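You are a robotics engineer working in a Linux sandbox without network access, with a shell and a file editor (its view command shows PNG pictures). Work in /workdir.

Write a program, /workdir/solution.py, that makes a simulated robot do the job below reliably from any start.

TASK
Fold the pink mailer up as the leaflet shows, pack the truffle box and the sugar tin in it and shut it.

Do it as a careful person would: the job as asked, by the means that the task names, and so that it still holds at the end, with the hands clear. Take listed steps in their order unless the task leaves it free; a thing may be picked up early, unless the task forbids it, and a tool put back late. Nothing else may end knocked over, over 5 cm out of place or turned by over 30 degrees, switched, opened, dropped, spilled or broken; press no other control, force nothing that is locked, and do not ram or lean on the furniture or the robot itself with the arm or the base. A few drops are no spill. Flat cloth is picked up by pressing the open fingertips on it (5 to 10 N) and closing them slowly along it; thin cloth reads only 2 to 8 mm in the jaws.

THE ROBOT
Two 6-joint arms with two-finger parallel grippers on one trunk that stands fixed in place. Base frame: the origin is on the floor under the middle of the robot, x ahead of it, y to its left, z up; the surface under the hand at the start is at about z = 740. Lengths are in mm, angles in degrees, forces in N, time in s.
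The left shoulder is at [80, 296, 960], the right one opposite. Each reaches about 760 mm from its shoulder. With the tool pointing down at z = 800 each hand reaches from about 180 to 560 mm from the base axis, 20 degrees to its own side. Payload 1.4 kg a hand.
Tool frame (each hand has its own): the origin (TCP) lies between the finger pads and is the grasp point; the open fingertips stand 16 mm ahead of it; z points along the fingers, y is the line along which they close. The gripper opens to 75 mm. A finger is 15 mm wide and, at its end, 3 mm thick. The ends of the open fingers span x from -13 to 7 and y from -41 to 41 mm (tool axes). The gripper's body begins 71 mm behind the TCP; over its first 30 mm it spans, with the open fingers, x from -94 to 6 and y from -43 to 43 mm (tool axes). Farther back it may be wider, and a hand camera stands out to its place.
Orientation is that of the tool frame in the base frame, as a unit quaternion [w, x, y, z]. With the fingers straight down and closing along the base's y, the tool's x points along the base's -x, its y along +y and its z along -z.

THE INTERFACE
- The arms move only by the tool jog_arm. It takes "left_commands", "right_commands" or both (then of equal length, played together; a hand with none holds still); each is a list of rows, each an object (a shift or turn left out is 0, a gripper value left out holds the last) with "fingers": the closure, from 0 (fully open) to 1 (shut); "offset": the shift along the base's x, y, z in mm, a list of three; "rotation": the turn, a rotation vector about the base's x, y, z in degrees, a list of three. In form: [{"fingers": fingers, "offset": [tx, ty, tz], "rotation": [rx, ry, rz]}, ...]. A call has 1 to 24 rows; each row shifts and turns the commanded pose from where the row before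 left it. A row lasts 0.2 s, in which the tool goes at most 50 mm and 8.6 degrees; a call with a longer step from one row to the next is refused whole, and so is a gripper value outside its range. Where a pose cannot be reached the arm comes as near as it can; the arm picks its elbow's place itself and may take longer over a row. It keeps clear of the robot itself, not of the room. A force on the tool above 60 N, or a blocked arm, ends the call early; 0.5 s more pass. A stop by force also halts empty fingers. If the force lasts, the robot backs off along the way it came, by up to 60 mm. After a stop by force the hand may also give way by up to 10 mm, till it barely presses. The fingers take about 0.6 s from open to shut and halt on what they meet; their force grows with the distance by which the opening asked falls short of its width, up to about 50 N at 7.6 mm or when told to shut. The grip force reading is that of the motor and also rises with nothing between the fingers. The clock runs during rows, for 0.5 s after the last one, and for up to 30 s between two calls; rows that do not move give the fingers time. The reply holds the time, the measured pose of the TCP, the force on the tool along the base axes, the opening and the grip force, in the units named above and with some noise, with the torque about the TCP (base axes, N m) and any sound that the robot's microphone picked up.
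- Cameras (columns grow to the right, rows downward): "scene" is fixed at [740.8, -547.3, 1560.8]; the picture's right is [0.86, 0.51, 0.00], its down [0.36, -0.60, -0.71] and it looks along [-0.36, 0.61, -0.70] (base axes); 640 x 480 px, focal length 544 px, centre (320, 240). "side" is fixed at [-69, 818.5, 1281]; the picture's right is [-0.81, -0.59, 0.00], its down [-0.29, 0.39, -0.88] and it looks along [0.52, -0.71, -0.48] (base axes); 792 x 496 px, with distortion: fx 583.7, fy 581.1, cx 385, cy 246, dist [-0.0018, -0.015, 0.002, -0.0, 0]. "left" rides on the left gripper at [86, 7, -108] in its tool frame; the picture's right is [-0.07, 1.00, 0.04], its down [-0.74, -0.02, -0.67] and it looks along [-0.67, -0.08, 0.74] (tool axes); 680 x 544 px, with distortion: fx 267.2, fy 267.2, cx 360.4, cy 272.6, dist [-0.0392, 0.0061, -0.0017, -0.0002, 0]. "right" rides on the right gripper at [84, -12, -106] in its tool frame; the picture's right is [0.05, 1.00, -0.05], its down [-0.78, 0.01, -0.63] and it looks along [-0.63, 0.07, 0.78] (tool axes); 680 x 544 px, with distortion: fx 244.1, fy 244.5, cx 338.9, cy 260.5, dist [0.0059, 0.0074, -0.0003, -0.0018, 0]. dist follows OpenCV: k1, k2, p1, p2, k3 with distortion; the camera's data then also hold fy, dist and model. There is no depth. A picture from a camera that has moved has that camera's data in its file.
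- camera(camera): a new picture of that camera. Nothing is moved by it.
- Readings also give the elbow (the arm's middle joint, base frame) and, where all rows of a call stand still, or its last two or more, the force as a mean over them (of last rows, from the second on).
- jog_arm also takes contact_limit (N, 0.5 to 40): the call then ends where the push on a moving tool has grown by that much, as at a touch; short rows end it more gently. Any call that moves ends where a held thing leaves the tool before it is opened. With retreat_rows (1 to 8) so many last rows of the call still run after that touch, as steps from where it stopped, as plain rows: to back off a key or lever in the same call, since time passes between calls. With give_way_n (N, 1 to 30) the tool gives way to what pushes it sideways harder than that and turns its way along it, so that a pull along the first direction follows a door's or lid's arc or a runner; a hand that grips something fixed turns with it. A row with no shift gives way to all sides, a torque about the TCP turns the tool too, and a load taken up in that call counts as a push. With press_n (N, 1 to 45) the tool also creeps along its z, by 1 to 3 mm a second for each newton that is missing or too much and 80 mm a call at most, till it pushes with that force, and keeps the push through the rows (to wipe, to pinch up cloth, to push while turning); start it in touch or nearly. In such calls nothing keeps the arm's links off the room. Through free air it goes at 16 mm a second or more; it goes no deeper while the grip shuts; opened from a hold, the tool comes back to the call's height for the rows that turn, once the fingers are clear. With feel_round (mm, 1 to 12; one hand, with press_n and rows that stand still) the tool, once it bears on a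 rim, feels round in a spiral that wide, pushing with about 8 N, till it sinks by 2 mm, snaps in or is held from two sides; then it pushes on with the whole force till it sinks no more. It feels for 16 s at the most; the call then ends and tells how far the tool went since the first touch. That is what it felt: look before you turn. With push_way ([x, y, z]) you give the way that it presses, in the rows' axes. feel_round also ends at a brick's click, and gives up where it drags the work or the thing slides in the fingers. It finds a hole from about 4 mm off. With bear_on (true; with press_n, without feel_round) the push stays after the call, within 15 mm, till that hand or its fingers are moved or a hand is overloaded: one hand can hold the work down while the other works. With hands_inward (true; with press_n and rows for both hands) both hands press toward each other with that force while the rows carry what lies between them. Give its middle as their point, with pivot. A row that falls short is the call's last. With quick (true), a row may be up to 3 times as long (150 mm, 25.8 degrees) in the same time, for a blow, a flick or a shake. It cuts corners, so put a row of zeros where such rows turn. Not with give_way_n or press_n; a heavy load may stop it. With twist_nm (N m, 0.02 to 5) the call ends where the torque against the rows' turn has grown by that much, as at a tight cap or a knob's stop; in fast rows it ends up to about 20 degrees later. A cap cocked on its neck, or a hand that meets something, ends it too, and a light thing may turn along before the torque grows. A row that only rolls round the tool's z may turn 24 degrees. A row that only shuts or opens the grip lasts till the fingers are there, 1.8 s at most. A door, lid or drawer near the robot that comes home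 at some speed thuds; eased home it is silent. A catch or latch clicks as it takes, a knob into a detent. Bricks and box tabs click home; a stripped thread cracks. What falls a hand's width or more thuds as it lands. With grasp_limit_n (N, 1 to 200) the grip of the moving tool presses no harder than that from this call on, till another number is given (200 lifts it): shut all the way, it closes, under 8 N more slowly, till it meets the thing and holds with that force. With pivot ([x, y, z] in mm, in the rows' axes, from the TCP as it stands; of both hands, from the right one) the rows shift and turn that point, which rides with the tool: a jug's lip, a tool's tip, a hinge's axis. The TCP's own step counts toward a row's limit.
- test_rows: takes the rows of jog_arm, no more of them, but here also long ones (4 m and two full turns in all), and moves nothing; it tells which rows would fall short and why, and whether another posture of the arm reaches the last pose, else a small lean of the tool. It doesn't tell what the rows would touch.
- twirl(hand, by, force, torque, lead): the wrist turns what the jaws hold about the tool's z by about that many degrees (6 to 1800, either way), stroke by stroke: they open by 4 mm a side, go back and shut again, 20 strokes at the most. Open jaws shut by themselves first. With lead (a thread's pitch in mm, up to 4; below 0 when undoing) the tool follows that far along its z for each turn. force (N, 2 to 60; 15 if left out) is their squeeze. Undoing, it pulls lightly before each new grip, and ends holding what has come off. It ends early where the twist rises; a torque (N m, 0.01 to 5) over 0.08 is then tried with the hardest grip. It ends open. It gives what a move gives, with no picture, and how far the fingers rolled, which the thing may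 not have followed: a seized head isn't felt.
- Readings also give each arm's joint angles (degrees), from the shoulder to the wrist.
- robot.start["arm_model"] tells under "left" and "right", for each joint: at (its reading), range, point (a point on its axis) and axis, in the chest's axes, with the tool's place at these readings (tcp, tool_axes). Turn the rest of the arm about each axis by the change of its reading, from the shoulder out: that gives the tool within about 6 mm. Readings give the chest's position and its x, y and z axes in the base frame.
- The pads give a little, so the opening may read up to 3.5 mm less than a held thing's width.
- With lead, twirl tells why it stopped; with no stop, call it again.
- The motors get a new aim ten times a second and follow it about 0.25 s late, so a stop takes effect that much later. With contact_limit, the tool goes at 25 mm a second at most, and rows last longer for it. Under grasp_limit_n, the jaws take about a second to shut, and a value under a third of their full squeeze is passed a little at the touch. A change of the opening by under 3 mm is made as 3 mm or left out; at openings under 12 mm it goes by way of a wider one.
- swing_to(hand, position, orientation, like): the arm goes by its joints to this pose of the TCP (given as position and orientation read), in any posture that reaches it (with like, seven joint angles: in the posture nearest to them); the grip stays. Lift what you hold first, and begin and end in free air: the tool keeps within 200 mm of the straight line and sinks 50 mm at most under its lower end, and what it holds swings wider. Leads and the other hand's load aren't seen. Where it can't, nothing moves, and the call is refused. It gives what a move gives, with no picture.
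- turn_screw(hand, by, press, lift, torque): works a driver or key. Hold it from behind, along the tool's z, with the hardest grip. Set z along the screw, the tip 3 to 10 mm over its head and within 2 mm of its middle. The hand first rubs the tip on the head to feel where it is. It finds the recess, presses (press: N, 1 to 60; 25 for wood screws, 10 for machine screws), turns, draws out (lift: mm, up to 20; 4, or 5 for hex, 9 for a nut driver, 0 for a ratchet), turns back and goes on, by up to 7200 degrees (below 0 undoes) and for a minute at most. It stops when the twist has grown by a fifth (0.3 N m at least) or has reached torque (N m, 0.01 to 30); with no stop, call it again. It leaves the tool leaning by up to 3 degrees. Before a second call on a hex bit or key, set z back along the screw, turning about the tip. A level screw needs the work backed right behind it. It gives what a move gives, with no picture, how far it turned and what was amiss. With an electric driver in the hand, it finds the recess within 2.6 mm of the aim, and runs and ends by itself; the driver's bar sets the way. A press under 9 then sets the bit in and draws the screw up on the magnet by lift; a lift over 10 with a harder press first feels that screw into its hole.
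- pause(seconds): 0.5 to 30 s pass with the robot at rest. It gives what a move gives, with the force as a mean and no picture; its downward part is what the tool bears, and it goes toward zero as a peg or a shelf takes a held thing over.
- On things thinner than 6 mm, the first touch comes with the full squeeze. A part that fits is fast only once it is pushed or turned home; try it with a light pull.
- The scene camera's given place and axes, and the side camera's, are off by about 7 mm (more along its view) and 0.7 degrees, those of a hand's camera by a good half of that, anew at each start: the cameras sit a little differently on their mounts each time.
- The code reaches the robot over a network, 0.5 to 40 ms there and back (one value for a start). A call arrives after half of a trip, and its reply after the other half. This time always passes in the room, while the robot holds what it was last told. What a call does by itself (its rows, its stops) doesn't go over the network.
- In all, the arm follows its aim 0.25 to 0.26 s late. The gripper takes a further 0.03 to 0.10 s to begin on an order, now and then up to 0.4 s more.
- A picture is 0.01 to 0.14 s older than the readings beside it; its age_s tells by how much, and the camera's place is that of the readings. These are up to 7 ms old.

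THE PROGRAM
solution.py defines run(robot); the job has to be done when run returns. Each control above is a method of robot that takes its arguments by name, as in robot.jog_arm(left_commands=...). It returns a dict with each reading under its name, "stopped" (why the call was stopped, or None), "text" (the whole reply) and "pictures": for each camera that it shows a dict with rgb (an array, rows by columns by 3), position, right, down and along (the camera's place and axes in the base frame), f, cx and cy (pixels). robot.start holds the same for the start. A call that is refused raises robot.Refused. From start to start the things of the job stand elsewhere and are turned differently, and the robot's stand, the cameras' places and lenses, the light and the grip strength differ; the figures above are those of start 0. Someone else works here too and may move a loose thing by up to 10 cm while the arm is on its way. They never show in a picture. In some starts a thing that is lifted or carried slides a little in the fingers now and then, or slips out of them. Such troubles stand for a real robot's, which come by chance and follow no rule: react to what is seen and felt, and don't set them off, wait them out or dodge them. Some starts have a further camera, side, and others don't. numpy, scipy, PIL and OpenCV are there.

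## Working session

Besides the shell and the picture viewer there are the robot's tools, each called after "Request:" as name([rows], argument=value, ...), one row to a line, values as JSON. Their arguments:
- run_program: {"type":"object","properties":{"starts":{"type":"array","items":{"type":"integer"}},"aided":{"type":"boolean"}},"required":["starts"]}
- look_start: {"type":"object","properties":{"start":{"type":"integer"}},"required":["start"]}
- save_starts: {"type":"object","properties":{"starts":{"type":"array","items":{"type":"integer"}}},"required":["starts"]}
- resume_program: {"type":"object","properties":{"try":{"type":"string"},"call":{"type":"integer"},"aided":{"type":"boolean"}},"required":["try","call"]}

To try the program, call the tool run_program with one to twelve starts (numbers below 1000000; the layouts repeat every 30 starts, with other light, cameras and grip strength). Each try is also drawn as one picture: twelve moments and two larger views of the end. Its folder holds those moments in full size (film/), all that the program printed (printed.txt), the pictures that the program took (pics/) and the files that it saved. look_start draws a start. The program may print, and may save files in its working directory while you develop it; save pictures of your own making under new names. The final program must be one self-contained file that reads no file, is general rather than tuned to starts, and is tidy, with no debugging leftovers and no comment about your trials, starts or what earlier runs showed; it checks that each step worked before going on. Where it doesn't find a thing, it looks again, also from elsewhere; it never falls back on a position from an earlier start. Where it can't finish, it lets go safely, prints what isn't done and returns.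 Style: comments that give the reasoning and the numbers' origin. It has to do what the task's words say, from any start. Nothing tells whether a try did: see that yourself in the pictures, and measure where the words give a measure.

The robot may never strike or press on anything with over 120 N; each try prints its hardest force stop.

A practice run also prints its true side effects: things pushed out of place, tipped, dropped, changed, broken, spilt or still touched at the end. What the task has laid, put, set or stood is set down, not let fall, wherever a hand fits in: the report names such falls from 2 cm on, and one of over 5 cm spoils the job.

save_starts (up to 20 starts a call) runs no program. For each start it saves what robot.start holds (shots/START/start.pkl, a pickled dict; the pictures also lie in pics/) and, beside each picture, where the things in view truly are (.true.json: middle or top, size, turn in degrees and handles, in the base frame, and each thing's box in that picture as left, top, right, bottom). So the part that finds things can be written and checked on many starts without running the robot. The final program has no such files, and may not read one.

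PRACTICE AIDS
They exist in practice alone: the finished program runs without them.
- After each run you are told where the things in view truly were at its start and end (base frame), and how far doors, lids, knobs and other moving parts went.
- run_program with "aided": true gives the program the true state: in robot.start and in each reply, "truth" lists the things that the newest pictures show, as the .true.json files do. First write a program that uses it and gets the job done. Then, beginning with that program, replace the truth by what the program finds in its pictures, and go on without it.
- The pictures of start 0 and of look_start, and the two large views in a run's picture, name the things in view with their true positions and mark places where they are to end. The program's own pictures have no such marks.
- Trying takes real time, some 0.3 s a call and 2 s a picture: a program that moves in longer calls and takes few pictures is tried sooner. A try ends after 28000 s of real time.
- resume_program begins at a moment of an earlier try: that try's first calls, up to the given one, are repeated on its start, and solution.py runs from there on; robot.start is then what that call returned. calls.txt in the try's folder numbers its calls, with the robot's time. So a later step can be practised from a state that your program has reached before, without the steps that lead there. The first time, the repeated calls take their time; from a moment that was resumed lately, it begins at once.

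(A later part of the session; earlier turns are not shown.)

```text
truly, at the start (base frame, mm): pink mailer middle [451.0, -92.0, 747.0], turned -39.0 degrees; truffle box middle [552.0, 294.0, 757.0], turned -79.0 degrees; pink mailer inside top [454.0, -89.0, 749.0], turned -39.0 degrees; sugar tin middle [380.0, -268.0, 755.0], turned -132.0 degrees; pink mailer front wall middle [393.0, -163.0, 747.0], turned to 0.0 degrees (shut 90.0, open 0.0); pink mailer left front ear middle [303.0, -89.0, 747.0], turned to -0.0 degrees (shut 90.0, open 0.0); copper post middle [356.0, 503.0, 777.0], turned -55.0 degrees; pink mailer right front ear middle [483.0, -236.0, 747.0], turned to -0.0 degrees (shut 90.0, open 0.0); white globe middle [389.0, -389.0, 771.0], turned -52.0 degrees; copper post middle [415.0, 522.0, 777.0], turned 10.0 degrees; pink mailer left outer wall middle [353.0, -11.0, 747.0], turned to -0.0 degrees (shut 90.0, open 0.0); pink mailer left wall top middle [324.0, 12.0, 747.0], turned to 0.0 degrees (shut 90.0, open 0.0); white globe middle [342.0, -427.0, 771.0], turned -52.0 degrees; copper post middle [397.0, 594.0, 777.0], turned 41.0 degrees; pink mailer right outer wall middle [549.0, -172.0, 747.0], turned to -0.0 degrees (shut 90.0, open 0.0); battery middle [247.0, -420.0, 761.0], turned -62.0 degrees
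truly, at the end (base frame, mm): pink mailer middle [403.0, 3.0, 747.0], turned -93.0 degrees; truffle box middle [438.0, 6.0, 760.0], turned -93.0 degrees; pink mailer inside top [407.0, 3.0, 749.0], turned -93.0 degrees; sugar tin middle [387.0, -12.0, 758.0], turned -123.0 degrees; white globe middle [389.0, -389.0, 771.0], turned -52.0 degrees; white globe middle [342.0, -427.0, 771.0], turned -52.0 degrees; battery middle [247.0, -420.0, 761.0], turned -62.0 degrees; white globe middle [427.0, -437.0, 771.0], turned -52.0 degrees; globe holder middle [384.0, -432.0, 752.0], turned -142.0 degrees; white globe middle [379.0, -474.0, 771.0], turned -52.0 degrees; battery rest middle [229.0, -430.0, 754.0], turned -62.0 degrees; copper post middle [356.0, 503.0, 777.0], turned -55.0 degrees; battery middle [211.0, -439.0, 761.0], turned -62.0 degrees; copper post middle [415.0, 522.0, 777.0], turned 10.0 degrees; pink mailer left wall top middle [408.0, 93.0, 814.0], turned to 93.8 degrees (shut 90.0, open 0.0); pink mailer right wall top middle [398.0, -87.0, 814.0], turned to 93.6 degrees (shut 90.0, open 0.0)
truly, parts that move: pink mailer front wall turns from 90 (shut) to 0 (open) degrees: 0 at the start, 0 to 161.1 on the way, 89.3 at the end; pink mailer left front ear turns from 90 (shut) to 0 (open) degrees: -0 at the start, -77.8 to 149.8 on the way, 89.5 at the end; pink mailer right front ear turns from 90 (shut) to 0 (open) degrees: -0 at the start, -77.8 to 149.5 on the way, 89.5 at the end; pink mailer left outer wall turns from 90 (shut) to 0 (open) degrees: -0 at the start, -0 to 90.4 on the way, 89.6 at the end; pink mailer left wall top turns from 90 (shut) to 0 (open) degrees: 0 at the start, 0 to 94.9 on the way, 93.8 at the end; pink mailer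 right outer wall turns from 90 (shut) to 0 (open) degrees: -0 at the start, -0 to 90.4 on the way, 89.6 at the end; pink mailer left inner wall turns from 90 (shut) to 0 (open) degrees: 0 at the start, 0 to 119.8 on the way, 85.6 at the end; pink mailer left back ear turns from 90 (shut) to 0 (open) degrees: 0 at the start, 0 to 152.5 on the way, 89.5 at the end
The mailer is folded, packed and shut.

start 236: the program ran to its end; ended at 1146 s after 558 calls; force stops 0; side effects: none; picture: runs/165_start236/film.png
truly, at the start (base frame, mm): pink mailer middle [439.0, 161.0, 740.0], turned -59.0 degrees; truffle box middle [465.0, 480.0, 749.0], turned -118.0 degrees; pink mailer inside top [443.0, 163.0, 741.0], turned -59.0 degrees; sugar tin middle [625.0, -195.0, 748.0], turned -128.0 degrees; pink mailer left outer wall middle [374.0, 270.0, 740.0], turned to -0.0 degrees (shut 90.0, open 0.0); pink mailer left wall top middle [355.0, 301.0, 740.0], turned to -0.0 degrees (shut 90.0, open 0.0); pink mailer left front ear middle [301.0, 214.0, 740.0], turned to -0.0 degrees (shut 90.0, open 0.0); pink mailer left inner wall middle [337.0, 333.0, 740.0], turned to -0.0 degrees (shut 90.0, open 0.0); battery middle [497.0, -422.0, 753.0], turned -87.0 degrees; pink mailer left back ear middle [458.0, 307.0, 740.0], turned to 0.0 degrees (shut 90.0, open 0.0); battery rest middle [517.0, -421.0, 746.0], turned -87.0 degrees; battery middle [539.0, -420.0, 753.0], turned -87.0 degrees; pink mailer front wall middle [360.0, 113.0, 740.0], turned to 0.0 degrees (shut 90.0, open 0.0); pink mailer back wall middle [519.0, 208.0, 740.0], turned to -0.0 degrees (shut 90.0, open 0.0); white globe middle [576.0, -323.0, 764.0], turned -22.0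 degrees; pink mailer left lid wing middle [542.0, 347.0, 740.0], turned to 0.0 degrees (shut 90.0, open 0.0)
truly, at the end (base frame, mm): pink mailer middle [412.0, -9.0, 740.0], turned -92.0 degrees; truffle box middle [444.0, -14.0, 752.0], turned 88.0 degrees; battery middle [497.0, -422.0, 753.0], turned -87.0 degrees; battery rest middle [517.0, -421.0, 746.0], turned -87.0 degrees; pink mailer right wall top middle [409.0, -100.0, 807.0], turned to 93.2 degrees (shut 90.0, open 0.0); battery middle [539.0, -420.0, 753.0], turned -87.0 degrees; pink mailer left wall top middle [414.0, 81.0, 807.0], turned to 93.5 degrees (shut 90.0, open 0.0); white globe middle [576.0, -323.0, 764.0], turned -22.0 degrees; pink mailer right outer wall middle [409.0, -103.0, 774.0], turned to 89.6 degrees (shut 90.0, open 0.0); pink mailer right inner wall middle [410.0, -96.0, 773.0], turned to 86.2 degrees (shut 90.0, open 0.0); pink mailer left front ear middle [381.0, 82.0, 772.0], turned to 89.5 degrees (shut 90.0, open 0.0); pink mailer left outer wall middle [414.0, 84.0, 774.0], turned to 89.6 degrees (shut 90.0, open 0.0); copper post middle [291.0, 583.0, 769.0], turned 26.0 degrees; pink mailer right lid wing middle [411.0, -87.0, 780.0], turned to 100.3 degrees (shut 90.0, open 0.0); pink mailer left inner wall middle [414.0, 77.0, 773.0], turned to 85.9 degrees (shut 90.0, open 0.0); pink mailer left lid wing middle [415.0, 68.0, 780.0], turned to 101.3 degrees (shut 90.0, open 0.0)
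truly, parts that move: pink mailer left outer wall turns from 90 (shut) to 0 (open) degrees: -0 at the start, -0.1 to 90.5 on the way, 89.6 at the end; pink mailer left wall top turns from 90 (shut) to 0 (open) degrees: -0 at the start, -0.3 to 94.9 on the way, 93.5 at the end; pink mailer left front ear turns from 90 (shut) to 0 (open) degrees: -0 at the start, -77.9 to 149.2 on the way, 89.5 at the end; pink mailer left inner wall turns from 90 (shut) to 0 (open) degrees: -0 at the start, -0.2 to 129.3 on the way, 85.9 at the end; pink mailer left back ear turns from 90 (shut) to 0 (open) degrees: 0 at the start, 0 to 148.8 on the way, 89.5 at the end; pink mailer front wall turns from 90 (shut) to 0 (open) degrees: 0 at the start, 0 to 161.1 on the way, 89.4 at the end; pink mailer back wall turns from 90 (shut) to 0 (open) degrees: -0 at the start, -0 to 91.1 on the way, 90.8 at the end; pink mailer left lid wing turns from 90 (shut) to 0 (open) degrees: 0 at the start, 0 to 171.4 on the way, 101.3 at the end
Could not close the left side: a move ended early: stopped in row 24 (left hand): the arm was blocked; the commanded pose is now the measured one.
The mailer is folded, packed and shut.

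start 237: the program ran to its end; ended at 1055 s after 549 calls; force stops 0; side effects: none; picture: runs/165_start237/film.png
truly, at the start (base frame, mm): pink mailer middle [405.0, 88.0, 740.0], turned -82.0 degrees; truffle box middle [471.0, 417.0, 749.0], turned -113.0 degrees; pink mailer inside top [409.0, 88.0, 741.0], turned -82.0 degrees; sugar tin middle [490.0, -221.0, 747.0], turned 97.0 degrees; copper post middle [262.0, 584.0, 769.0], turned 34.0 degrees; copper post middle [312.0, 603.0, 769.0], turned 14.0 degrees; copper post middle [325.0, 518.0, 769.0], turned 9.0 degrees; copper post middle [259.0, 661.0, 769.0], turned -12.0 degrees; battery middle [275.0, -526.0, 752.0], turned -88.0 degrees; battery middle [314.0, -525.0, 752.0], turned -88.0 degrees; battery rest middle [294.0, -525.0, 745.0], turned -88.0 degrees; white globe middle [468.0, -446.0, 763.0], turned 36.0 degrees; napkin holder middle [482.0, 629.0, 753.0], turned -77.0 degrees; white globe middle [515.0, -412.0, 763.0], turned 36.0 degrees; white globe middle [501.0, -493.0, 763.0], turned 36.0 degrees; globe holder middle [508.0, -452.0, 744.0], turned -54.0 degrees
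truly, at the end (base frame, mm): pink mailer middle [406.0, -6.0, 740.0], turned -96.0 degrees; truffle box middle [439.0, -8.0, 752.0], turned 84.0 degrees; sugar tin middle [387.0, -19.0, 750.0], turned 92.0 degrees; white globe middle [468.0, -446.0, 763.0], turned 36.0 degrees; copper post middle [325.0, 518.0, 769.0], turned 9.0 degrees; white globe middle [515.0, -412.0, 763.0], turned 36.0 degrees; battery middle [314.0, -525.0, 752.0], turned -88.0 degrees; battery middle [275.0, -526.0, 752.0], turned -88.0 degrees; battery rest middle [294.0, -525.0, 745.0], turned -88.0 degrees; pink mailer right wall top middle [397.0, -96.0, 807.0], turned to 90.9 degrees (shut 90.0, open 0.0); white globe middle [501.0, -493.0, 763.0], turned 36.0 degrees; globe holder middle [508.0, -452.0, 744.0], turned -54.0 degrees; pink mailer left wall top middle [415.0, 83.0, 806.0], turned to 93.0 degrees (shut 90.0, open 0.0); pink mailer right outer wall middle [397.0, -99.0, 773.0], turned to 89.6 degrees (shut 90.0, open 0.0); white globe middle [549.0, -459.0, 763.0], turned 36.0 degrees; pink mailer right inner wall middle [397.0, -92.0, 774.0], turned to 88.5 degrees (shut 90.0, open 0.0)
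truly, parts that move: pink mailer left inner wall turns from 90 (shut) to 0 (open) degrees: -0 at the start, -0.1 to 128.1 on the way, 86.4 at the end; pink mailer left wall top turns from 90 (shut) to 0 (open) degrees: -0 at the start, -0.1 to 94.3 on the way, 93 at the end; pink mailer left outer wall turns from 90 (shut) to 0 (open) degrees: -0 at the start, -1.6 to 90.5 on the way, 89.6 at the end; pink mailer left front ear turns from 90 (shut) to 0 (open) degrees: -0 at the start, -76 to 148.8 on the way, 89.5 at the end; pink mailer left back ear turns from 90 (shut) to 0 (open) degrees: 0 at the start, 0 to 151.3 on the way, 89.5 at the end; pink mailer back wall turns from 90 (shut) to 0 (open) degrees: -0 at the start, -0 to 91.1 on the way, 90.3 at the end; pink mailer front wall turns from 90 (shut) to 0 (open) degrees: 0 at the start, 0 to 160.5 on the way, 89 at the end; pink mailer right outer wall turns from 90 (shut) to 0 (open) degrees: -0 at the start, -0.1 to 90.5 on the way, 89.6 at the end
The mailer is folded, packed and shut.

start 238: the program ran to its end; ended at 1044 s after 516 calls; force stops 0; side effects: none; picture: runs/165_start238/film.png
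truly, at the start (base frame, mm): pink mailer middle [374.0, -47.0, 746.0], turned -113.0 degrees; truffle box middle [559.0, 214.0, 755.0], turned -7.0 degrees; pink mailer inside top [377.0, -49.0, 747.0], turned -113.0 degrees; sugar tin middle [484.0, -395.0, 754.0], turned -111.0 degrees; copper post middle [318.0, 467.0, 775.0], turned -9.0 degrees; pink mailer right wall top middle [311.0, -198.0, 746.0], turned to 0.0 degrees (shut 90.0, open 0.0); pink mailer right outer wall middle [325.0, -164.0, 746.0], turned to -0.0 degrees (shut 90.0, open 0.0); pink mailer right back ear middle [413.0, -190.0, 746.0], turned to 0.0 degrees (shut 90.0, open 0.0); pink mailer right inner wall middle [297.0, -232.0, 746.0], turned to 0.0 degrees (shut 90.0, open 0.0); copper post middle [341.0, 354.0, 775.0], turned -60.0 degrees; copper post middle [364.0, 511.0, 775.0], turned 7.0 degrees; pink mailer right front ear middle [245.0, -119.0, 746.0], turned to -0.0 degrees (shut 90.0, open 0.0); pink mailer right lid wing middle [502.0, -217.0, 746.0], turned to 0.0 degrees (shut 90.0, open 0.0); pink mailer back wall middle [459.0, -83.0, 746.0], turned to -0.0 degrees (shut 90.0, open 0.0); copper post middle [338.0, 614.0, 775.0], turned 12.0 degrees; pink mailer front wall middle [289.0, -12.0, 746.0], turned to 0.0 degrees (shut 90.0, open 0.0)
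truly, at the end (base frame, mm): pink mailer middle [415.0, 4.0, 746.0], turned -91.0 degrees; truffle box middle [447.0, 8.0, 758.0], turned -91.0 degrees; pink mailer inside top [419.0, 4.0, 747.0], turned -91.0 degrees; sugar tin middle [396.0, -8.0, 757.0], turned -89.0 degrees; copper post middle [341.0, 354.0, 775.0], turned -60.0 degrees; copper post middle [318.0, 467.0, 775.0], turned -9.0 degrees; copper post middle [364.0, 511.0, 775.0], turned 7.0 degrees; battery middle [309.0, -534.0, 759.0], turned -84.0 degrees; battery middle [267.0, -538.0, 759.0], turned -84.0 degrees; battery rest middle [288.0, -536.0, 752.0], turned -84.0 degrees; white globe middle [390.0, -558.0, 770.0], turned -18.0 degrees; pink mailer left wall top middle [417.0, 94.0, 812.0], turned to 93.9 degrees (shut 90.0, open 0.0); pink mailer right wall top middle [413.0, -86.0, 812.0], turned to 93.7 degrees (shut 90.0, open 0.0); pink mailer left front ear middle [384.0, 95.0, 778.0], turned to 89.5 degrees (shut 90.0, open 0.0); pink mailer left outer wall middle [417.0, 97.0, 779.0], turned to 89.6 degrees (shut 90.0, open 0.0); pink mailer right front ear middle [380.0, -86.0, 778.0], turned to 89.5 degrees (shut 90.0, open 0.0)
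truly, parts that move: pink mailer right wall top turns from 90 (shut) to 0 (open) degrees: 0 at the start, -0.4 to 94.9 on the way, 93.7 at the end; pink mailer right outer wall turns from 90 (shut) to 0 (open) degrees: -0 at the start, -0 to 90.4 on the way, 89.6 at the end; pink mailer right back ear turns from 90 (shut) to 0 (open) degrees: 0 at the start, 0 to 154.8 on the way, 89.5 at the end; pink mailer right inner wall turns from 90 (shut) to 0 (open) degrees: 0 at the start, 0 to 120.3 on the way, 85.7 at the end; pink mailer right front ear turns from 90 (shut) to 0 (open) degrees: -0 at the start, -27.9 to 149.9 on the way, 89.5 at the end; pink mailer right lid wing turns from 90 (shut) to 0 (open) degrees: 0 at the start, -0.2 to 169.9 on the way, 100.5 at the end; pink mailer back wall turns from 90 (shut) to 0 (open) degrees: -0 at the start, -1.1 to 91.1 on the way, 90.8 at the end; pink mailer front wall turns from 90 (shut) to 0 (open) degrees: 0 at the start, 0 to 147 on the way, 89.4 at the end
The mailer is folded, packed and shut.

start 239: the program ran to its end; ended at 1040 s after 526 calls; force stops 0; side effects: none; picture: runs/165_start239/film.png
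truly, at the start (base frame, mm): pink mailer middle [451.0, 214.0, 739.0], turned -94.0 degrees; truffle box middle [597.0, 484.0, 749.0], turned 159.0 degrees; pink mailer inside top [455.0, 214.0, 741.0], turned -94.0 degrees; sugar tin middle [633.0, -92.0, 746.0], turned -68.0 degrees; copper post middle [274.0, 521.0, 769.0], turned 58.0 degrees; copper post middle [240.0, 705.0, 769.0], turned -34.0 degrees; copper post middle [297.0, 688.0, 769.0], turned -39.0 degrees; copper post middle [257.0, 782.0, 769.0], turned -1.0 degrees; battery middle [458.0, -416.0, 753.0], turned -59.0 degrees; battery rest middle [475.0, -405.0, 745.0], turned -59.0 degrees; battery middle [494.0, -395.0, 753.0], turned -59.0 degrees; napkin holder middle [472.0, 666.0, 753.0], turned -80.0 degrees; white globe middle [568.0, -327.0, 764.0], turned -34.0 degrees; pink mailer left front ear middle [367.0, 336.0, 739.0], turned to -0.0 degrees (shut 90.0, open 0.0); pink mailer left inner wall middle [464.0, 414.0, 739.0], turned to -0.0 degrees (shut 90.0, open 0.0); white globe middle [619.0, -361.0, 764.0], turned -34.0 degrees
truly, at the end (base frame, mm): pink mailer middle [411.0, -5.0, 739.0], turned -92.0 degrees; truffle box middle [447.0, -5.0, 752.0], turned 88.0 degrees; sugar tin middle [398.0, -18.0, 749.0], turned -67.0 degrees; battery middle [458.0, -416.0, 753.0], turned -59.0 degrees; battery middle [494.0, -395.0, 753.0], turned -59.0 degrees; battery rest middle [475.0, -405.0, 745.0], turned -59.0 degrees; copper post middle [274.0, 521.0, 769.0], turned 58.0 degrees; pink mailer right wall top middle [408.0, -95.0, 806.0], turned to 93.8 degrees (shut 90.0, open 0.0); white globe middle [568.0, -327.0, 764.0], turned -34.0 degrees; pink mailer left wall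 top middle [414.0, 85.0, 806.0], turned to 93.7 degrees (shut 90.0, open 0.0); pink mailer right outer wall middle [408.0, -99.0, 773.0], turned to 89.6 degrees (shut 90.0, open 0.0); pink mailer left front ear middle [381.0, 86.0, 772.0], turned to 89.5 degrees (shut 90.0, open 0.0); pink mailer right inner wall middle [408.0, -91.0, 773.0], turned to 85.6 degrees (shut 90.0, open 0.0); pink mailer left outer wall middle [415.0, 88.0, 773.0], turned to 89.6 degrees (shut 90.0, open 0.0); pink mailer right lid wing middle [410.0, -83.0, 779.0], turned to 99.4 degrees (shut 90.0, open 0.0); pink mailer left inner wall middle [414.0, 81.0, 773.0], turned to 85.7 degrees (shut 90.0, open 0.0)
truly, parts that move: pink mailer left front ear turns from 90 (shut) to 0 (open) degrees: -0 at the start, -76.1 to 149.4 on the way, 89.5 at the end; pink mailer left inner wall turns from 90 (shut) to 0 (open) degrees: -0 at the start, -0 to 122.3 on the way, 85.7 at the end; pink mailer front wall turns from 90 (shut) to 0 (open) degrees: 0 at the start, 0 to 160.6 on the way, 89.4 at the end; pink mailer left outer wall turns from 90 (shut) to 0 (open) degrees: -0 at the start, -0.6 to 90.4 on the way, 89.6 at the end; pink mailer left wall top turns from 90 (shut) to 0 (open) degrees: -0 at the start, -0 to 94.9 on the way, 93.7 at the end; pink mailer left back ear turns from 90 (shut) to 0 (open) degrees: 0 at the start, 0 to 147.7 on the way, 89.5 at the end; pink mailer right front ear turns from 90 (shut) to 0 (open) degrees: -0 at the start, -76.1 to 149.8 on the way, 89.5 at the end; pink mailer back wall turns from 90 (shut) to 0 (open) degrees: -0 at the start, -0 to 91.1 on the way, 90.8 at the end
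The mailer is folded, packed and shut.

start 241: the program ran to its end; ended at 1104 s after 553 calls; force stops 0; side effects: none; picture: runs/165_start241/film.png
truly, at the start (base frame, mm): pink mailer middle [374.0, 33.0, 742.0], turned -112.0 degrees; truffle box middle [504.0, 359.0, 752.0], turned 179.0 degrees; pink mailer inside top [378.0, 31.0, 744.0], turned -112.0 degrees; sugar tin middle [428.0, -298.0, 750.0], turned -97.0 degrees; pink mailer right outer wall middle [327.0, -85.0, 742.0], turned to -0.0 degrees (shut 90.0, open 0.0); pink mailer right wall top middle [313.0, -119.0, 742.0], turned to 0.0 degrees (shut 90.0, open 0.0); copper post middle [305.0, 462.0, 772.0], turned 39.0 degrees; pink mailer right inner wall middle [299.0, -153.0, 742.0], turned to 0.0 degrees (shut 90.0, open 0.0); pink mailer right front ear middle [246.0, -41.0, 742.0], turned to -0.0 degrees (shut 90.0, open 0.0); pink mailer right back ear middle [415.0, -109.0, 742.0], turned to 0.0 degrees (shut 90.0, open 0.0); copper post middle [254.0, 591.0, 772.0], turned -5.0 degrees; copper post middle [284.0, 633.0, 772.0], turned 34.0 degrees; pink mailer front wall middle [289.0, 67.0, 742.0], turned to 0.0 degrees (shut 90.0, open 0.0); pink mailer back wall middle [460.0, -2.0, 742.0], turned to -0.0 degrees (shut 90.0, open 0.0); pink mailer right lid wing middle [505.0, -136.0, 742.0], turned to 0.0 degrees (shut 90.0, open 0.0); copper post middle [254.0, 685.0, 772.0], turned -27.0 degrees
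truly, at the end (base frame, mm): pink mailer middle [409.0, -11.0, 742.0], turned -93.0 degrees; truffle box middle [445.0, -2.0, 755.0], turned 88.0 degrees; sugar tin middle [392.0, -26.0, 753.0], turned -102.0 degrees; white globe middle [418.0, -408.0, 766.0], turned 20.0 degrees; copper post middle [305.0, 462.0, 772.0], turned 39.0 degrees; white globe middle [476.0, -387.0, 766.0], turned 20.0 degrees; white globe middle [439.0, -465.0, 766.0], turned 20.0 degrees; globe holder middle [457.0, -426.0, 747.0], turned -70.0 degrees; battery middle [268.0, -509.0, 756.0], turned -109.0 degrees; battery middle [308.0, -523.0, 756.0], turned -109.0 degrees; white globe middle [497.0, -444.0, 766.0], turned 20.0 degrees; battery rest middle [288.0, -516.0, 748.0], turned -109.0 degrees; pink mailer right wall top middle [406.0, -101.0, 809.0], turned to 93.5 degrees (shut 90.0, open 0.0); pink mailer left wall top middle [413.0, 79.0, 809.0], turned to 93.6 degrees (shut 90.0, open 0.0); pink mailer right outer wall middle [405.0, -104.0, 776.0], turned to 89.6 degrees (shut 90.0, open 0.0); pink mailer right inner wall middle [406.0, -97.0, 776.0], turned to 85.9 degrees (shut 90.0, open 0.0)
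truly, parts that move: pink mailer right outer wall turns from 90 (shut) to 0 (open) degrees: -0 at the start, -0 to 90.4 on the way, 89.6 at the end; pink mailer right wall top turns from 90 (shut) to 0 (open) degrees: 0 at the start, 0 to 94.9 on the way, 93.5 at the end; pink mailer right inner wall turns from 90 (shut) to 0 (open) degrees: 0 at the start, 0 to 123.6 on the way, 85.9 at the end; pink mailer right front ear turns from 90 (shut) to 0 (open) degrees: -0 at the start, -77.6 to 150 on the way, 89.5 at the end; pink mailer right back ear turns from 90 (shut) to 0 (open) degrees: 0 at the start, 0 to 155.8 on the way, 89.5 at the end; pink mailer front wall turns from 90 (shut) to 0 (open) degrees: 0 at the start, 0 to 161 on the way, 89.4 at the end; pink mailer back wall turns from 90 (shut) to 0 (open) degrees: -0 at the start, -0 to 91.1 on the way, 90.8 at the end; pink mailer right lid wing turns from 90 (shut) to 0 (open) degrees: 0 at the start, 0 to 170.2 on the way, 100.6 at the end
Could not pack the sugar tin: a move ended early: stopped in row 2 (right hand): the held thing left the tool; the commanded pose is now the measured one.
The mailer is folded, packed and shut.

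start 242: the program ran to its end; ended at 1007 s after 497 calls; force stops 0; side effects: none; picture: runs/165_start242/film.png
truly, at the start (base frame, mm): pink mailer middle [419.0, 180.0, 744.0], turned -77.0 degrees; truffle box middle [478.0, 496.0, 753.0], turned -2.0 degrees; pink mailer inside top [423.0, 181.0, 745.0], turned -77.0 degrees; sugar tin middle [639.0, -12.0, 752.0], turned 31.0 degrees; battery middle [407.0, -342.0, 757.0], turned -131.0 degrees; battery middle [437.0, -368.0, 757.0], turned -131.0 degrees; battery rest middle [422.0, -355.0, 750.0], turned -131.0 degrees; white globe middle [515.0, -338.0, 767.0], turned -54.0 degrees; copper post middle [315.0, 537.0, 773.0], turned 53.0 degrees; copper post middle [307.0, 606.0, 773.0], turned 22.0 degrees; white globe middle [549.0, -386.0, 767.0], turned -54.0 degrees; white globe middle [562.0, -304.0, 767.0], turned -54.0 degrees; globe holder middle [556.0, -345.0, 748.0], turned -144.0 degrees; copper post middle [304.0, 693.0, 773.0], turned 24.0 degrees; white globe middle [597.0, -352.0, 767.0], turned -54.0 degrees; pink mailer left inner wall middle [376.0, 375.0, 744.0], turned to -0.0 degrees (shut 90.0, open 0.0)
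truly, at the end (base frame, mm): pink mailer middle [427.0, 5.0, 744.0], turned -93.0 degrees; truffle box middle [461.0, 5.0, 756.0], turned -93.0 degrees; pink mailer inside top [431.0, 5.0, 745.0], turned -93.0 degrees; sugar tin middle [412.0, -8.0, 755.0], turned 1.0 degrees; battery middle [407.0, -342.0, 757.0], turned -131.0 degrees; battery middle [437.0, -368.0, 757.0], turned -131.0 degrees; battery rest middle [422.0, -355.0, 750.0], turned -131.0 degrees; white globe middle [515.0, -338.0, 767.0], turned -54.0 degrees; copper post middle [315.0, 537.0, 773.0], turned 53.0 degrees; white globe middle [549.0, -386.0, 767.0], turned -54.0 degrees; white globe middle [562.0, -304.0, 767.0], turned -54.0 degrees; pink mailer left wall top middle [431.0, 95.0, 811.0], turned to 93.7 degrees (shut 90.0, open 0.0); globe holder middle [556.0, -345.0, 748.0], turned -144.0 degrees; pink mailer right wall top middle [423.0, -85.0, 811.0], turned to 93.6 degrees (shut 90.0, open 0.0); pink mailer left front ear middle [398.0, 96.0, 776.0], turned to 89.5 degrees (shut 90.0, open 0.0); pink mailer left outer wall middle [431.0, 98.0, 778.0], turned to 89.6 degrees (shut 90.0, open 0.0)
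truly, parts that move: pink mailer left inner wall turns from 90 (shut) to 0 (open) degrees: -0 at the start, -0 to 123.9 on the way, 85.7 at the end; pink mailer left wall top turns from 90 (shut) to 0 (open) degrees: -0 at the start, -0 to 95 on the way, 93.7 at the end; pink mailer left outer wall turns from 90 (shut) to 0 (open) degrees: -0 at the start, -0 to 90.5 on the way, 89.6 at the end; pink mailer left front ear turns from 90 (shut) to 0 (open) degrees: -0 at the start, -77.6 to 150.3 on the way, 89.5 at the end; pink mailer left back ear turns from 90 (shut) to 0 (open) degrees: 0 at the start, 0 to 155.8 on the way, 89.5 at the end; pink mailer front wall turns from 90 (shut) to 0 (open) degrees: 0 at the start, 0 to 161 on the way, 89.4 at the end; pink mailer right front ear turns from 90 (shut) to 0 (open) degrees: -0 at the start, -77.6 to 149.7 on the way, 89.5 at the end; pink mailer right outer wall turns from 90 (shut) to 0 (open) degrees: -0 at the start, -0.6 to 90.4 on the way, 89.6 at the end
The mailer is folded, packed and shut.

start 243: the program ran to its end; ended at 1053 s after 518 calls; force stops 0; side effects: none; picture: runs/165_start243/film.png
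truly, at the start (base frame, mm): pink mailer middle [455.0, 85.0, 743.0], turned -62.0 degrees; truffle box middle [474.0, 414.0, 752.0], turned -176.0 degrees; pink mailer inside top [458.0, 87.0, 745.0], turned -62.0 degrees; sugar tin middle [438.0, -318.0, 751.0], turned -164.0 degrees; pink mailer right front ear middle [429.0, -60.0, 743.0], turned to -0.0 degrees (shut 90.0, open 0.0); pink mailer front wall middle [373.0, 42.0, 743.0], turned to 0.0 degrees (shut 90.0, open 0.0); copper post middle [371.0, 535.0, 773.0], turned -6.0 degrees; copper post middle [407.0, 597.0, 773.0], turned -18.0 degrees; pink mailer right outer wall middle [515.0, -27.0, 743.0], turned to -0.0 degrees (shut 90.0, open 0.0); pink mailer right wall top middle [532.0, -59.0, 743.0], turned to 0.0 degrees (shut 90.0, open 0.0); pink mailer right inner wall middle [549.0, -91.0, 743.0], turned to 0.0 degrees (shut 90.0, open 0.0); pink mailer left front ear middle [319.0, 145.0, 743.0], turned to -0.0 degrees (shut 90.0, open 0.0); copper post middle [370.0, 703.0, 773.0], turned 40.0 degrees; copper post middle [442.0, 698.0, 773.0], turned 29.0 degrees; pink mailer right back ear middle [590.0, 26.0, 743.0], turned to -0.0 degrees (shut 90.0, open 0.0); pink mailer left outer wall middle [395.0, 197.0, 743.0], turned to -0.0 degrees (shut 90.0, open 0.0)
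truly, at the end (base frame, mm): pink mailer middle [416.0, -1.0, 743.0], turned -91.0 degrees; truffle box middle [452.0, 3.0, 755.0], turned 89.0 degrees; pink mailer inside top [420.0, -1.0, 745.0], turned -91.0 degrees; sugar tin middle [401.0, -14.0, 754.0], turned -162.0 degrees; battery middle [417.0, -438.0, 757.0], turned -59.0 degrees; battery middle [381.0, -460.0, 757.0], turned -59.0 degrees; battery rest middle [399.0, -449.0, 749.0], turned -59.0 degrees; copper post middle [371.0, 535.0, 773.0], turned -6.0 degrees; pink mailer left wall top middle [418.0, 90.0, 810.0], turned to 93.7 degrees (shut 90.0, open 0.0); pink mailer right wall top middle [415.0, -91.0, 810.0], turned to 93.4 degrees (shut 90.0, open 0.0); pink mailer left front ear middle [385.0, 90.0, 776.0], turned to 89.5 degrees (shut 90.0, open 0.0); pink mailer right front ear middle [382.0, -90.0, 776.0], turned to 89.5 degrees (shut 90.0, open 0.0); pink mailer left outer wall middle [418.0, 93.0, 777.0], turned to 89.6 degrees (shut 90.0, open 0.0); pink mailer right outer wall middle [415.0, -94.0, 777.0], turned to 89.6 degrees (shut 90.0, open 0.0); white globe middle [576.0, -421.0, 768.0], turned 48.0 degrees; pink mailer left inner wall middle [418.0, 86.0, 777.0], turned to 85.7 degrees (shut 90.0, open 0.0)
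truly, parts that move: pink mailer right front ear turns from 90 (shut) to 0 (open) degrees: -0 at the start, -75.1 to 149.8 on the way, 89.5 at the end; pink mailer front wall turns from 90 (shut) to 0 (open) degrees: 0 at the start, 0 to 160.2 on the way, 89.4 at the end; pink mailer right outer wall turns from 90 (shut) to 0 (open) degrees: -0 at the start, -0 to 90.5 on the way, 89.6 at the end; pink mailer right wall top turns from 90 (shut) to 0 (open) degrees: 0 at the start, -0.1 to 95 on the way, 93.4 at the end; pink mailer right inner wall turns from 90 (shut) to 0 (open) degrees: 0 at the start, 0 to 126.8 on the way, 86 at the end; pink mailer left front ear turns from 90 (shut) to 0 (open) degrees: -0 at the start, -75.1 to 149.8 on the way, 89.5 at the end; pink mailer right back ear turns from 90 (shut) to 0 (open) degrees: -0 at the start, -0 to 156.1 on the way, 89.5 at the end; pink mailer left outer wall turns from 90 (shut) to 0 (open) degrees: -0 at the start, -0 to 90.5 on the way, 89.6 at the end
The mailer is folded, packed and shut.

start 244: the program ran to its end; ended at 1033 s after 516 calls; force stops 0; side effects: none; picture: runs/165_start244/film.png
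truly, at the start (base frame, mm): pink mailer middle [333.0, 15.0, 734.0], turned -102.0 degrees; truffle box middle [288.0, 256.0, 743.0], turned -140.0 degrees; pink mailer inside top [337.0, 14.0, 735.0], turned -102.0 degrees; sugar tin middle [386.0, -351.0, 742.0], turned -141.0 degrees; battery middle [328.0, -457.0, 747.0], turned -29.0 degrees; battery middle [348.0, -421.0, 747.0], turned -29.0 degrees; battery rest middle [338.0, -439.0, 740.0], turned -29.0 degrees; white globe middle [484.0, -417.0, 758.0], turned -16.0 degrees; pink mailer left front ear middle [268.0, 148.0, 734.0], turned to -0.0 degrees (shut 90.0, open 0.0); marquee heart middle [469.0, -642.0, 746.0], turned -125.0 degrees; pink mailer front wall middle [243.0, 35.0, 734.0], turned to 0.0 degrees (shut 90.0, open 0.0); white globe middle [543.0, -434.0, 758.0], turned -16.0 degrees; white globe middle [500.0, -358.0, 758.0], turned -16.0 degrees; pink mailer left outer wall middle [360.0, 140.0, 734.0], turned to -0.0 degrees (shut 90.0, open 0.0); globe holder middle [522.0, -396.0, 738.0], turned -106.0 degrees; pink mailer left wall top middle [367.0, 176.0, 734.0], turned to -0.0 degrees (shut 90.0, open 0.0)
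truly, at the end (base frame, mm): pink mailer middle [407.0, -2.0, 734.0], turned -92.0 degrees; truffle box middle [442.0, 0.0, 746.0], turned 88.0 degrees; sugar tin middle [390.0, -11.0, 745.0], turned -54.0 degrees; battery middle [348.0, -421.0, 747.0], turned -29.0 degrees; battery middle [328.0, -457.0, 747.0], turned -29.0 degrees; battery rest middle [338.0, -439.0, 740.0], turned -29.0 degrees; white globe middle [500.0, -358.0, 758.0], turned -16.0 degrees; white globe middle [484.0, -417.0, 758.0], turned -16.0 degrees; copper post middle [195.0, 462.0, 763.0], turned -27.0 degrees; globe holder middle [522.0, -396.0, 738.0], turned -106.0 degrees; white globe middle [559.0, -374.0, 758.0], turned -16.0 degrees; white globe middle [543.0, -434.0, 758.0], turned -16.0 degrees; pink mailer right wall top middle [403.0, -92.0, 801.0], turned to 93.4 degrees (shut 90.0, open 0.0); pink mailer left wall top middle [410.0, 88.0, 800.0], turned to 93.8 degrees (shut 90.0, open 0.0); pink mailer right front ear middle [370.0, -91.0, 766.0], turned to 89.5 degrees (shut 90.0, open 0.0); pink mailer right outer wall middle [403.0, -95.0, 767.0], turned to 89.6 degrees (shut 90.0, open 0.0)
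truly, parts that move: pink mailer left front ear turns from 90 (shut) to 0 (open) degrees: -0 at the start, -74.9 to 149.1 on the way, 89.5 at the end; pink mailer front wall turns from 90 (shut) to 0 (open) degrees: 0 at the start, 0 to 160.2 on the way, 89.5 at the end; pink mailer left outer wall turns from 90 (shut) to 0 (open) degrees: -0 at the start, -0.2 to 90.5 on the way, 89.6 at the end; pink mailer left wall top turns from 90 (shut) to 0 (open) degrees: -0 at the start, -0.2 to 94.9 on the way, 93.8 at the end; pink mailer left inner wall turns from 90 (shut) to 0 (open) degrees: -0 at the start, -0 to 124.5 on the way, 85.5 at the end; pink mailer right inner wall turns from 90 (shut) to 0 (open) degrees: 0 at the start, 0 to 123.9 on the way, 86 at the end; pink mailer right wall top turns from 90 (shut) to 0 (open) degrees: 0 at the start, 0 to 94.9 on the way, 93.4 at the end; pink mailer left back ear turns from 90 (shut) to 0 (open) degrees: 0 at the start, 0 to 147.7 on the way, 89.5 at the end
The mailer is folded, packed and shut.
```

```bash
cd /workdir; sed -n 1,175p src/j1_goods.py; cat runs/165_start232/printed.txt; sed -n '60,150p' runs/165_start232/calls.txt | awk '{printf "%s:%s:%s ", $1,$2,substr($4,1,3)}'; grep -l "broken" runs/*/*.txt 2>/dev/null | head
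```

```text
# ------------------------------------------------------------------------------------------------
# Handling the goods.
# ------------------------------------------------------------------------------------------------

GRIP_FORCE = {BOX: 10, TIN: 14}  # gentle, and still ten times their weight


def nearest_arms(rig, point):
    return sorted(rig.arms, key=lambda arm: norm(arm_root(arm.side) - point))


def handy_place(arm):
    """The middle of where an arm can take things every way round, beside the mailer."""
    return vec(430, -330 * arm.sign, 0)


def seek(rig, name, near):
    """Looks for a good with all cameras, and then from above the table, part by part."""
    rig.park(*rig.arms)
    views = rig.all_views()
    targets = [vec(x, y, rig.table) for y in (330, -330, 0) for x in (380, 600)]
    targets.sort(key=lambda target: norm(target - near))
    while not (good := find_good(views, name, rig.table)):
        if not targets:
            raise Trouble(f"the {name} is not to be seen")
        target = targets.pop(0)
        arm = nearest_arms(rig, target)[0]
        homeward = heading(arm_root(arm.side) - target)
        rig.bring({arm: sighting(target, tool_axes(homeward, 10 * vec(cos(homeward), sin(homeward))), 330)})
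        views = [rig.view(arm)]
    rig.goods[name] = good


def grips(rig, good):
    """Ways to take a good across its width, with the fingertips 3 mm off the table.  The hand is best pitched
    by 22 degrees, as it has to be in the tray."""
    for tilt in (0,) if good.name == TIN else (0, 7, -7, 13, -13):
        for arm, pitch in itertools.product(nearest_arms(rig, good.middle), (22, 30, 14, 38)):
            homeward, lengthwise = heading(arm_root(arm.side) - good.middle), heading(good.pose[:, 0])
            for toward in (homeward + vec(0, 25, -25, 50, -50, 80, -80) if good.name == TIN
                           else (lengthwise, lengthwise + 180)):
                axes = rot_z(toward) @ rot_x(tilt) @ tool_axes(0, (pitch, 0))
                height = max(12.5 + 30 * sin(abs(tilt)), good.size[2] / 2)
                yield arm, Aim((*good.middle[:2], rig.table + height), axes, min(OPEN, good.size[1] + 24), PAD)


def pull_nearer(rig, good):
    """Draws a good that no hand can take toward a handier place, with the fingertips on its top.  A hand reaches
    farthest when it leans well back with its camera to the side."""
    arm = nearest_arms(rig, good.middle)[0]
    homeward, onward = (unit((point - good.middle) * (1, 1, 0)) for point in (arm_root(arm.side), handy_place(arm)))
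    touches = [Aim(place(good.pose, good.size[2] * EZ), tool_axes(heading(homeward) + turn, lean * way), 0,
                   force=-3.5 * EZ)
               for way in (homeward, onward, EX) for lean in (28, 40, 52, 62) for turn in (0, 50, -50, 90, -90)]
    ways = [length * rot_z(turn) @ onward for length in (90, 50) for turn in sorted(range(-125, 126, 25), key=abs)]

    def room_of(option):
        press, way = option
        for share in (0.5, 1):
            corners = good.corners + share * way
            yield min(rig.surroundings.distance(corners).min(), rig.mailer.distance(corners).min(),
                      rig.surroundings.inside(corners).min()) - 10 * share
        yield from (rig.room(arm, aim, touching=[good.name]) for aim in (press.slack(30 * EZ), press, press.but(way)))

    press, way = choose(itertools.product(touches, ways), room_of, enough=12)
    rig.bring({arm: press.slack(30 * EZ)})
    rig.move(arm, press.slack(), press, press.but(way), press.slack(way), press.slack(way + 40 * EZ), speed=10)
    rig.goods[good.name] = good.carried(pose_of(np.eye(3), way))


def pick_up(rig, name):
    """Takes a good from the table and gives the arm that has it.  It is sought anew just above it,
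    since someone may have moved it."""
    def hover(arm, grip):
        if norm(change_between(arm.aim.pose, grip.but(50 * EZ).pose)) > 30:
            rig.bring({arm: grip.but(50 * EZ)})

    for _ in range(8):
        good = rig.goods[name]
        rig.surroundings.leave_out([good], 4 + 8 * rig.attempt)
        try:
            arm, grip = choose(grips(rig, good),
                               lambda way: (rig.room(way[0], way[1].but(up * EZ), touching=[name]) for up in (0, 50)))
        except Trouble:
            pull_nearer(rig, good)
            continue
        hover(arm, grip)
        seen = find_good([rig.view(arm)], name, rig.table)
        debug(name, good.middle, seen and seen.middle, seen and seen.size)
        if not seen:
            seek(rig, name, good.middle)
        seen = rig.goods[name] = seen or rig.goods[name]
        turn = wrap(2 * (heading(seen.pose[:, 0]) - heading(good.pose[:, 0]))) / 2 * (name == BOX)
        if norm(seen.middle - good.middle) > 12 or abs(turn) > 8:
            continue
        grip = grip.but(point=(*seen.middle[:2], grip.point[2]), axes=rot_z(turn) @ grip.axes)
        hover(arm, grip)
        rig.move(arm, grip.but(35 * EZ), grip, speed=12)
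        show(rig, arm)
        if arm.point[2] < grip.point[2] + 8:  # or else a finger has landed on something
            rig.move(arm, grip.but(gap=0), rest=6, grasp_limit_n=GRIP_FORCE[name])
            debug("width", arm.gap)
            if abs(arm.gap - seen.size[1]) < 8:
                size = seen.size * (arm.gap + 1) / seen.size[1]
                arm.load = Good(name, size, inverse(arm.pose) @ rig.goods.pop(name).pose)
                arm.taken_at = grip.but(gap=arm.gap)
                rig.move(arm, arm.taken_at.but(25 * EZ), speed=15)
                check_load(rig, arm)
                return arm
        rig.move(arm, grip, grip, grip.but(50 * EZ), grasp_limit_n=200)
    raise Trouble(f"the {name} could not be picked up")


def is_held(arm):
    return abs(arm.gap - arm.load.size[1]) < 8


def check_load(rig, arm):
    """Measures how a good sits in the jaws now.  It may have slid along the pads, or out of them."""
    if not is_held(arm):
        raise Trouble(f"the {arm.load.name} has slipped out of the jaws")
    view, centred = rig.view(arm), pose_of(np.eye(3), -arm.load.middle[1] * EY)
    guess = arm.load.carried(arm.pose @ centred)
    fits = [fit_good(view, outline, guess, vec(8, 1, 3, 1, 4, 1, 0.02)) for outline in blobs(view, guess.name)
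            if norm(outline.mean(0) - view.pixels(guess.middle)) < 80]
    # The frame printed on the box would fit as well, like a box that is farther away.
    fits = [fit for fit in fits if abs((fit[0].middle - guess.middle) @ arm.pose[:3, 2]) < 9]
    good, _ = min([*fits, (guess, 0.028)], key=lambda fit: fit[1])  # Without a close fit the guess stands.
    debug("load", arm.load.middle, place(inverse(arm.pose), good.middle))
    arm.load = good.carried(inverse(arm.pose))


def release(rig, arm, among, *aims):
    among[arm.load.name], arm.load = arm.load.carried(arm.pose), None
    rig.move(arm, *aims, speed=15, grasp_limit_n=200)


def set_down(rig, arm, grip):
    rig.bring({arm: grip.but(25 * EZ)})
    rig.move(arm, grip.but(force=-1.5 * EZ), speed=12)
    free = grip.but(gap=min(OPEN, grip.gap + 20))
    release(rig, arm, rig.goods, free, free, free.but(50 * EZ))


def find_dropped(rig, good):
    """A good has slipped out of the jaws.  If that was over the tray and it shows in there, it is packed."""
    inside = [pixel for view in map(rig.view, rig.arms) for outline in blobs(view, good.name)
              for pixel in view.on_level(outline, rig.table + 20)
              if PANEL["base"].beyond(place(inverse(rig.mailer.pose), pixel)) < -10 and cv2.contourArea(outline) > 200]
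    if len(rig.latched) == 2 and inside and PANEL["base"].beyond(place(inverse(rig.mailer.pose), good.middle)) < 30:
        rig.packed[good.name] = good
    else:
        seek(rig, good.name, good.middle)


def set_aside(rig, name, taken):
    """Moves a good to a free place near the robot, away from the points `taken`."""
    arm = pick_up(rig, name)
    grip = arm.taken_at
    good = arm.load.carried(grip.pose)
    taken = np.vstack([taken, *(other.corners for other in rig.goods.values())])
    spots = sorted((vec(x, -y * arm.sign, good.middle[2]) for x in range(260, 660, 20) for y in range(200, 560, 20)),
                   key=lambda spot: norm(spot - handy_place(arm)))
    moves = (motion(np.r_[spot - good.middle, 0, 0, turn], good.middle) for spot in spots
             for turn in (0, 30, -30, 60, -60))

    def room_of(move):
        corners = place(move, good.corners)
        yield min(cdist(corners[:, :2], taken[:, :2]).min() - 14, rig.surroundings.distance(corners).min() - 18,
                  rig.surroundings.inside(corners).min() - 25)
        yield from (rig.room(arm, grip.carried(move).but(up * EZ)) for up in (0, 50))

    set_down(rig, arm, grip.carried(choose(moves, room_of, enough=12)))


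Could not lift the left back ear: a move ended early: stopped in row 2 (left hand): the held thing left the tool; the commanded pose is now the measured one.
Could not lift the left back ear: a move ended early: stopped in row 1 (left hand): the held thing left the tool; the commanded pose is now the measured one.
The mailer is folded, packed and shut.
60:113.8:cam 61:122.2:jog 62:122.3:cam 63:123.8:jog 64:127.2:jog 65:128.6:jog 66:129.3:jog 67:130.1:jog 68:135.4:jog 69:135.4:cam 70:135.5:cam 71:135.5:cam 72:135.5:cam 73:148.2:jog 74:151.6:jog 75:151.6:cam 76:151.6:cam 77:151.7:cam 78:152.9:cam 79:152.9:cam 80:156.3:jog 81:159.1:jog 82:159.1:cam 83:159.1:cam 84:159.2:cam 85:159.2:cam 86:164.9:jog 87:164.9:cam 88:166.5:jog 89:169.8:jog 90:171.2:jog 91:171.2:cam 92:173.6:jog 93:174.3:jog 94:175.0:jog 95:180.4:jog 96:180.4:cam 97:180.4:cam 98:180.5:cam 99:180.5:cam 100:193.4:jog 101:196.7:jog 102:196.8:cam 103:196.8:cam 104:196.8:cam 105:198.1:cam 106:198.1:cam 107:201.5:jog 108:204.2:jog 109:204.2:cam 110:204.3:cam 111:204.3:cam 112:204.4:cam 113:208.8:jog 114:208.9:cam 115:210.5:jog 116:214.2:jog 117:215.1:jog 118:215.1:cam 119:220.0:jog 120:221.1:jog 121:222.8:jog 122:226.9:jog 123:230.1:jog 124:230.1:cam 125:230.1:cam 126:232.4:jog 127:234.3:jog 128:236.4:jog 129:237.2:jog 130:238.3:jog 131:238.3:cam 132:238.3:cam 133:241.5:jog 134:242.8:jog 135:242.8:cam 136:242.8:cam 137:244.1:jog 138:245.4:jog 139:246.9:jog 140:248.4:jog 141:250.0:jog 142:252.9:jog 143:253.6:jog 144:255.1:pau 145:256.4:jog 146:258.6:jog 147:258.6:cam 148:258.6:cam 149:258.7:cam 150:262.4:jog 
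```

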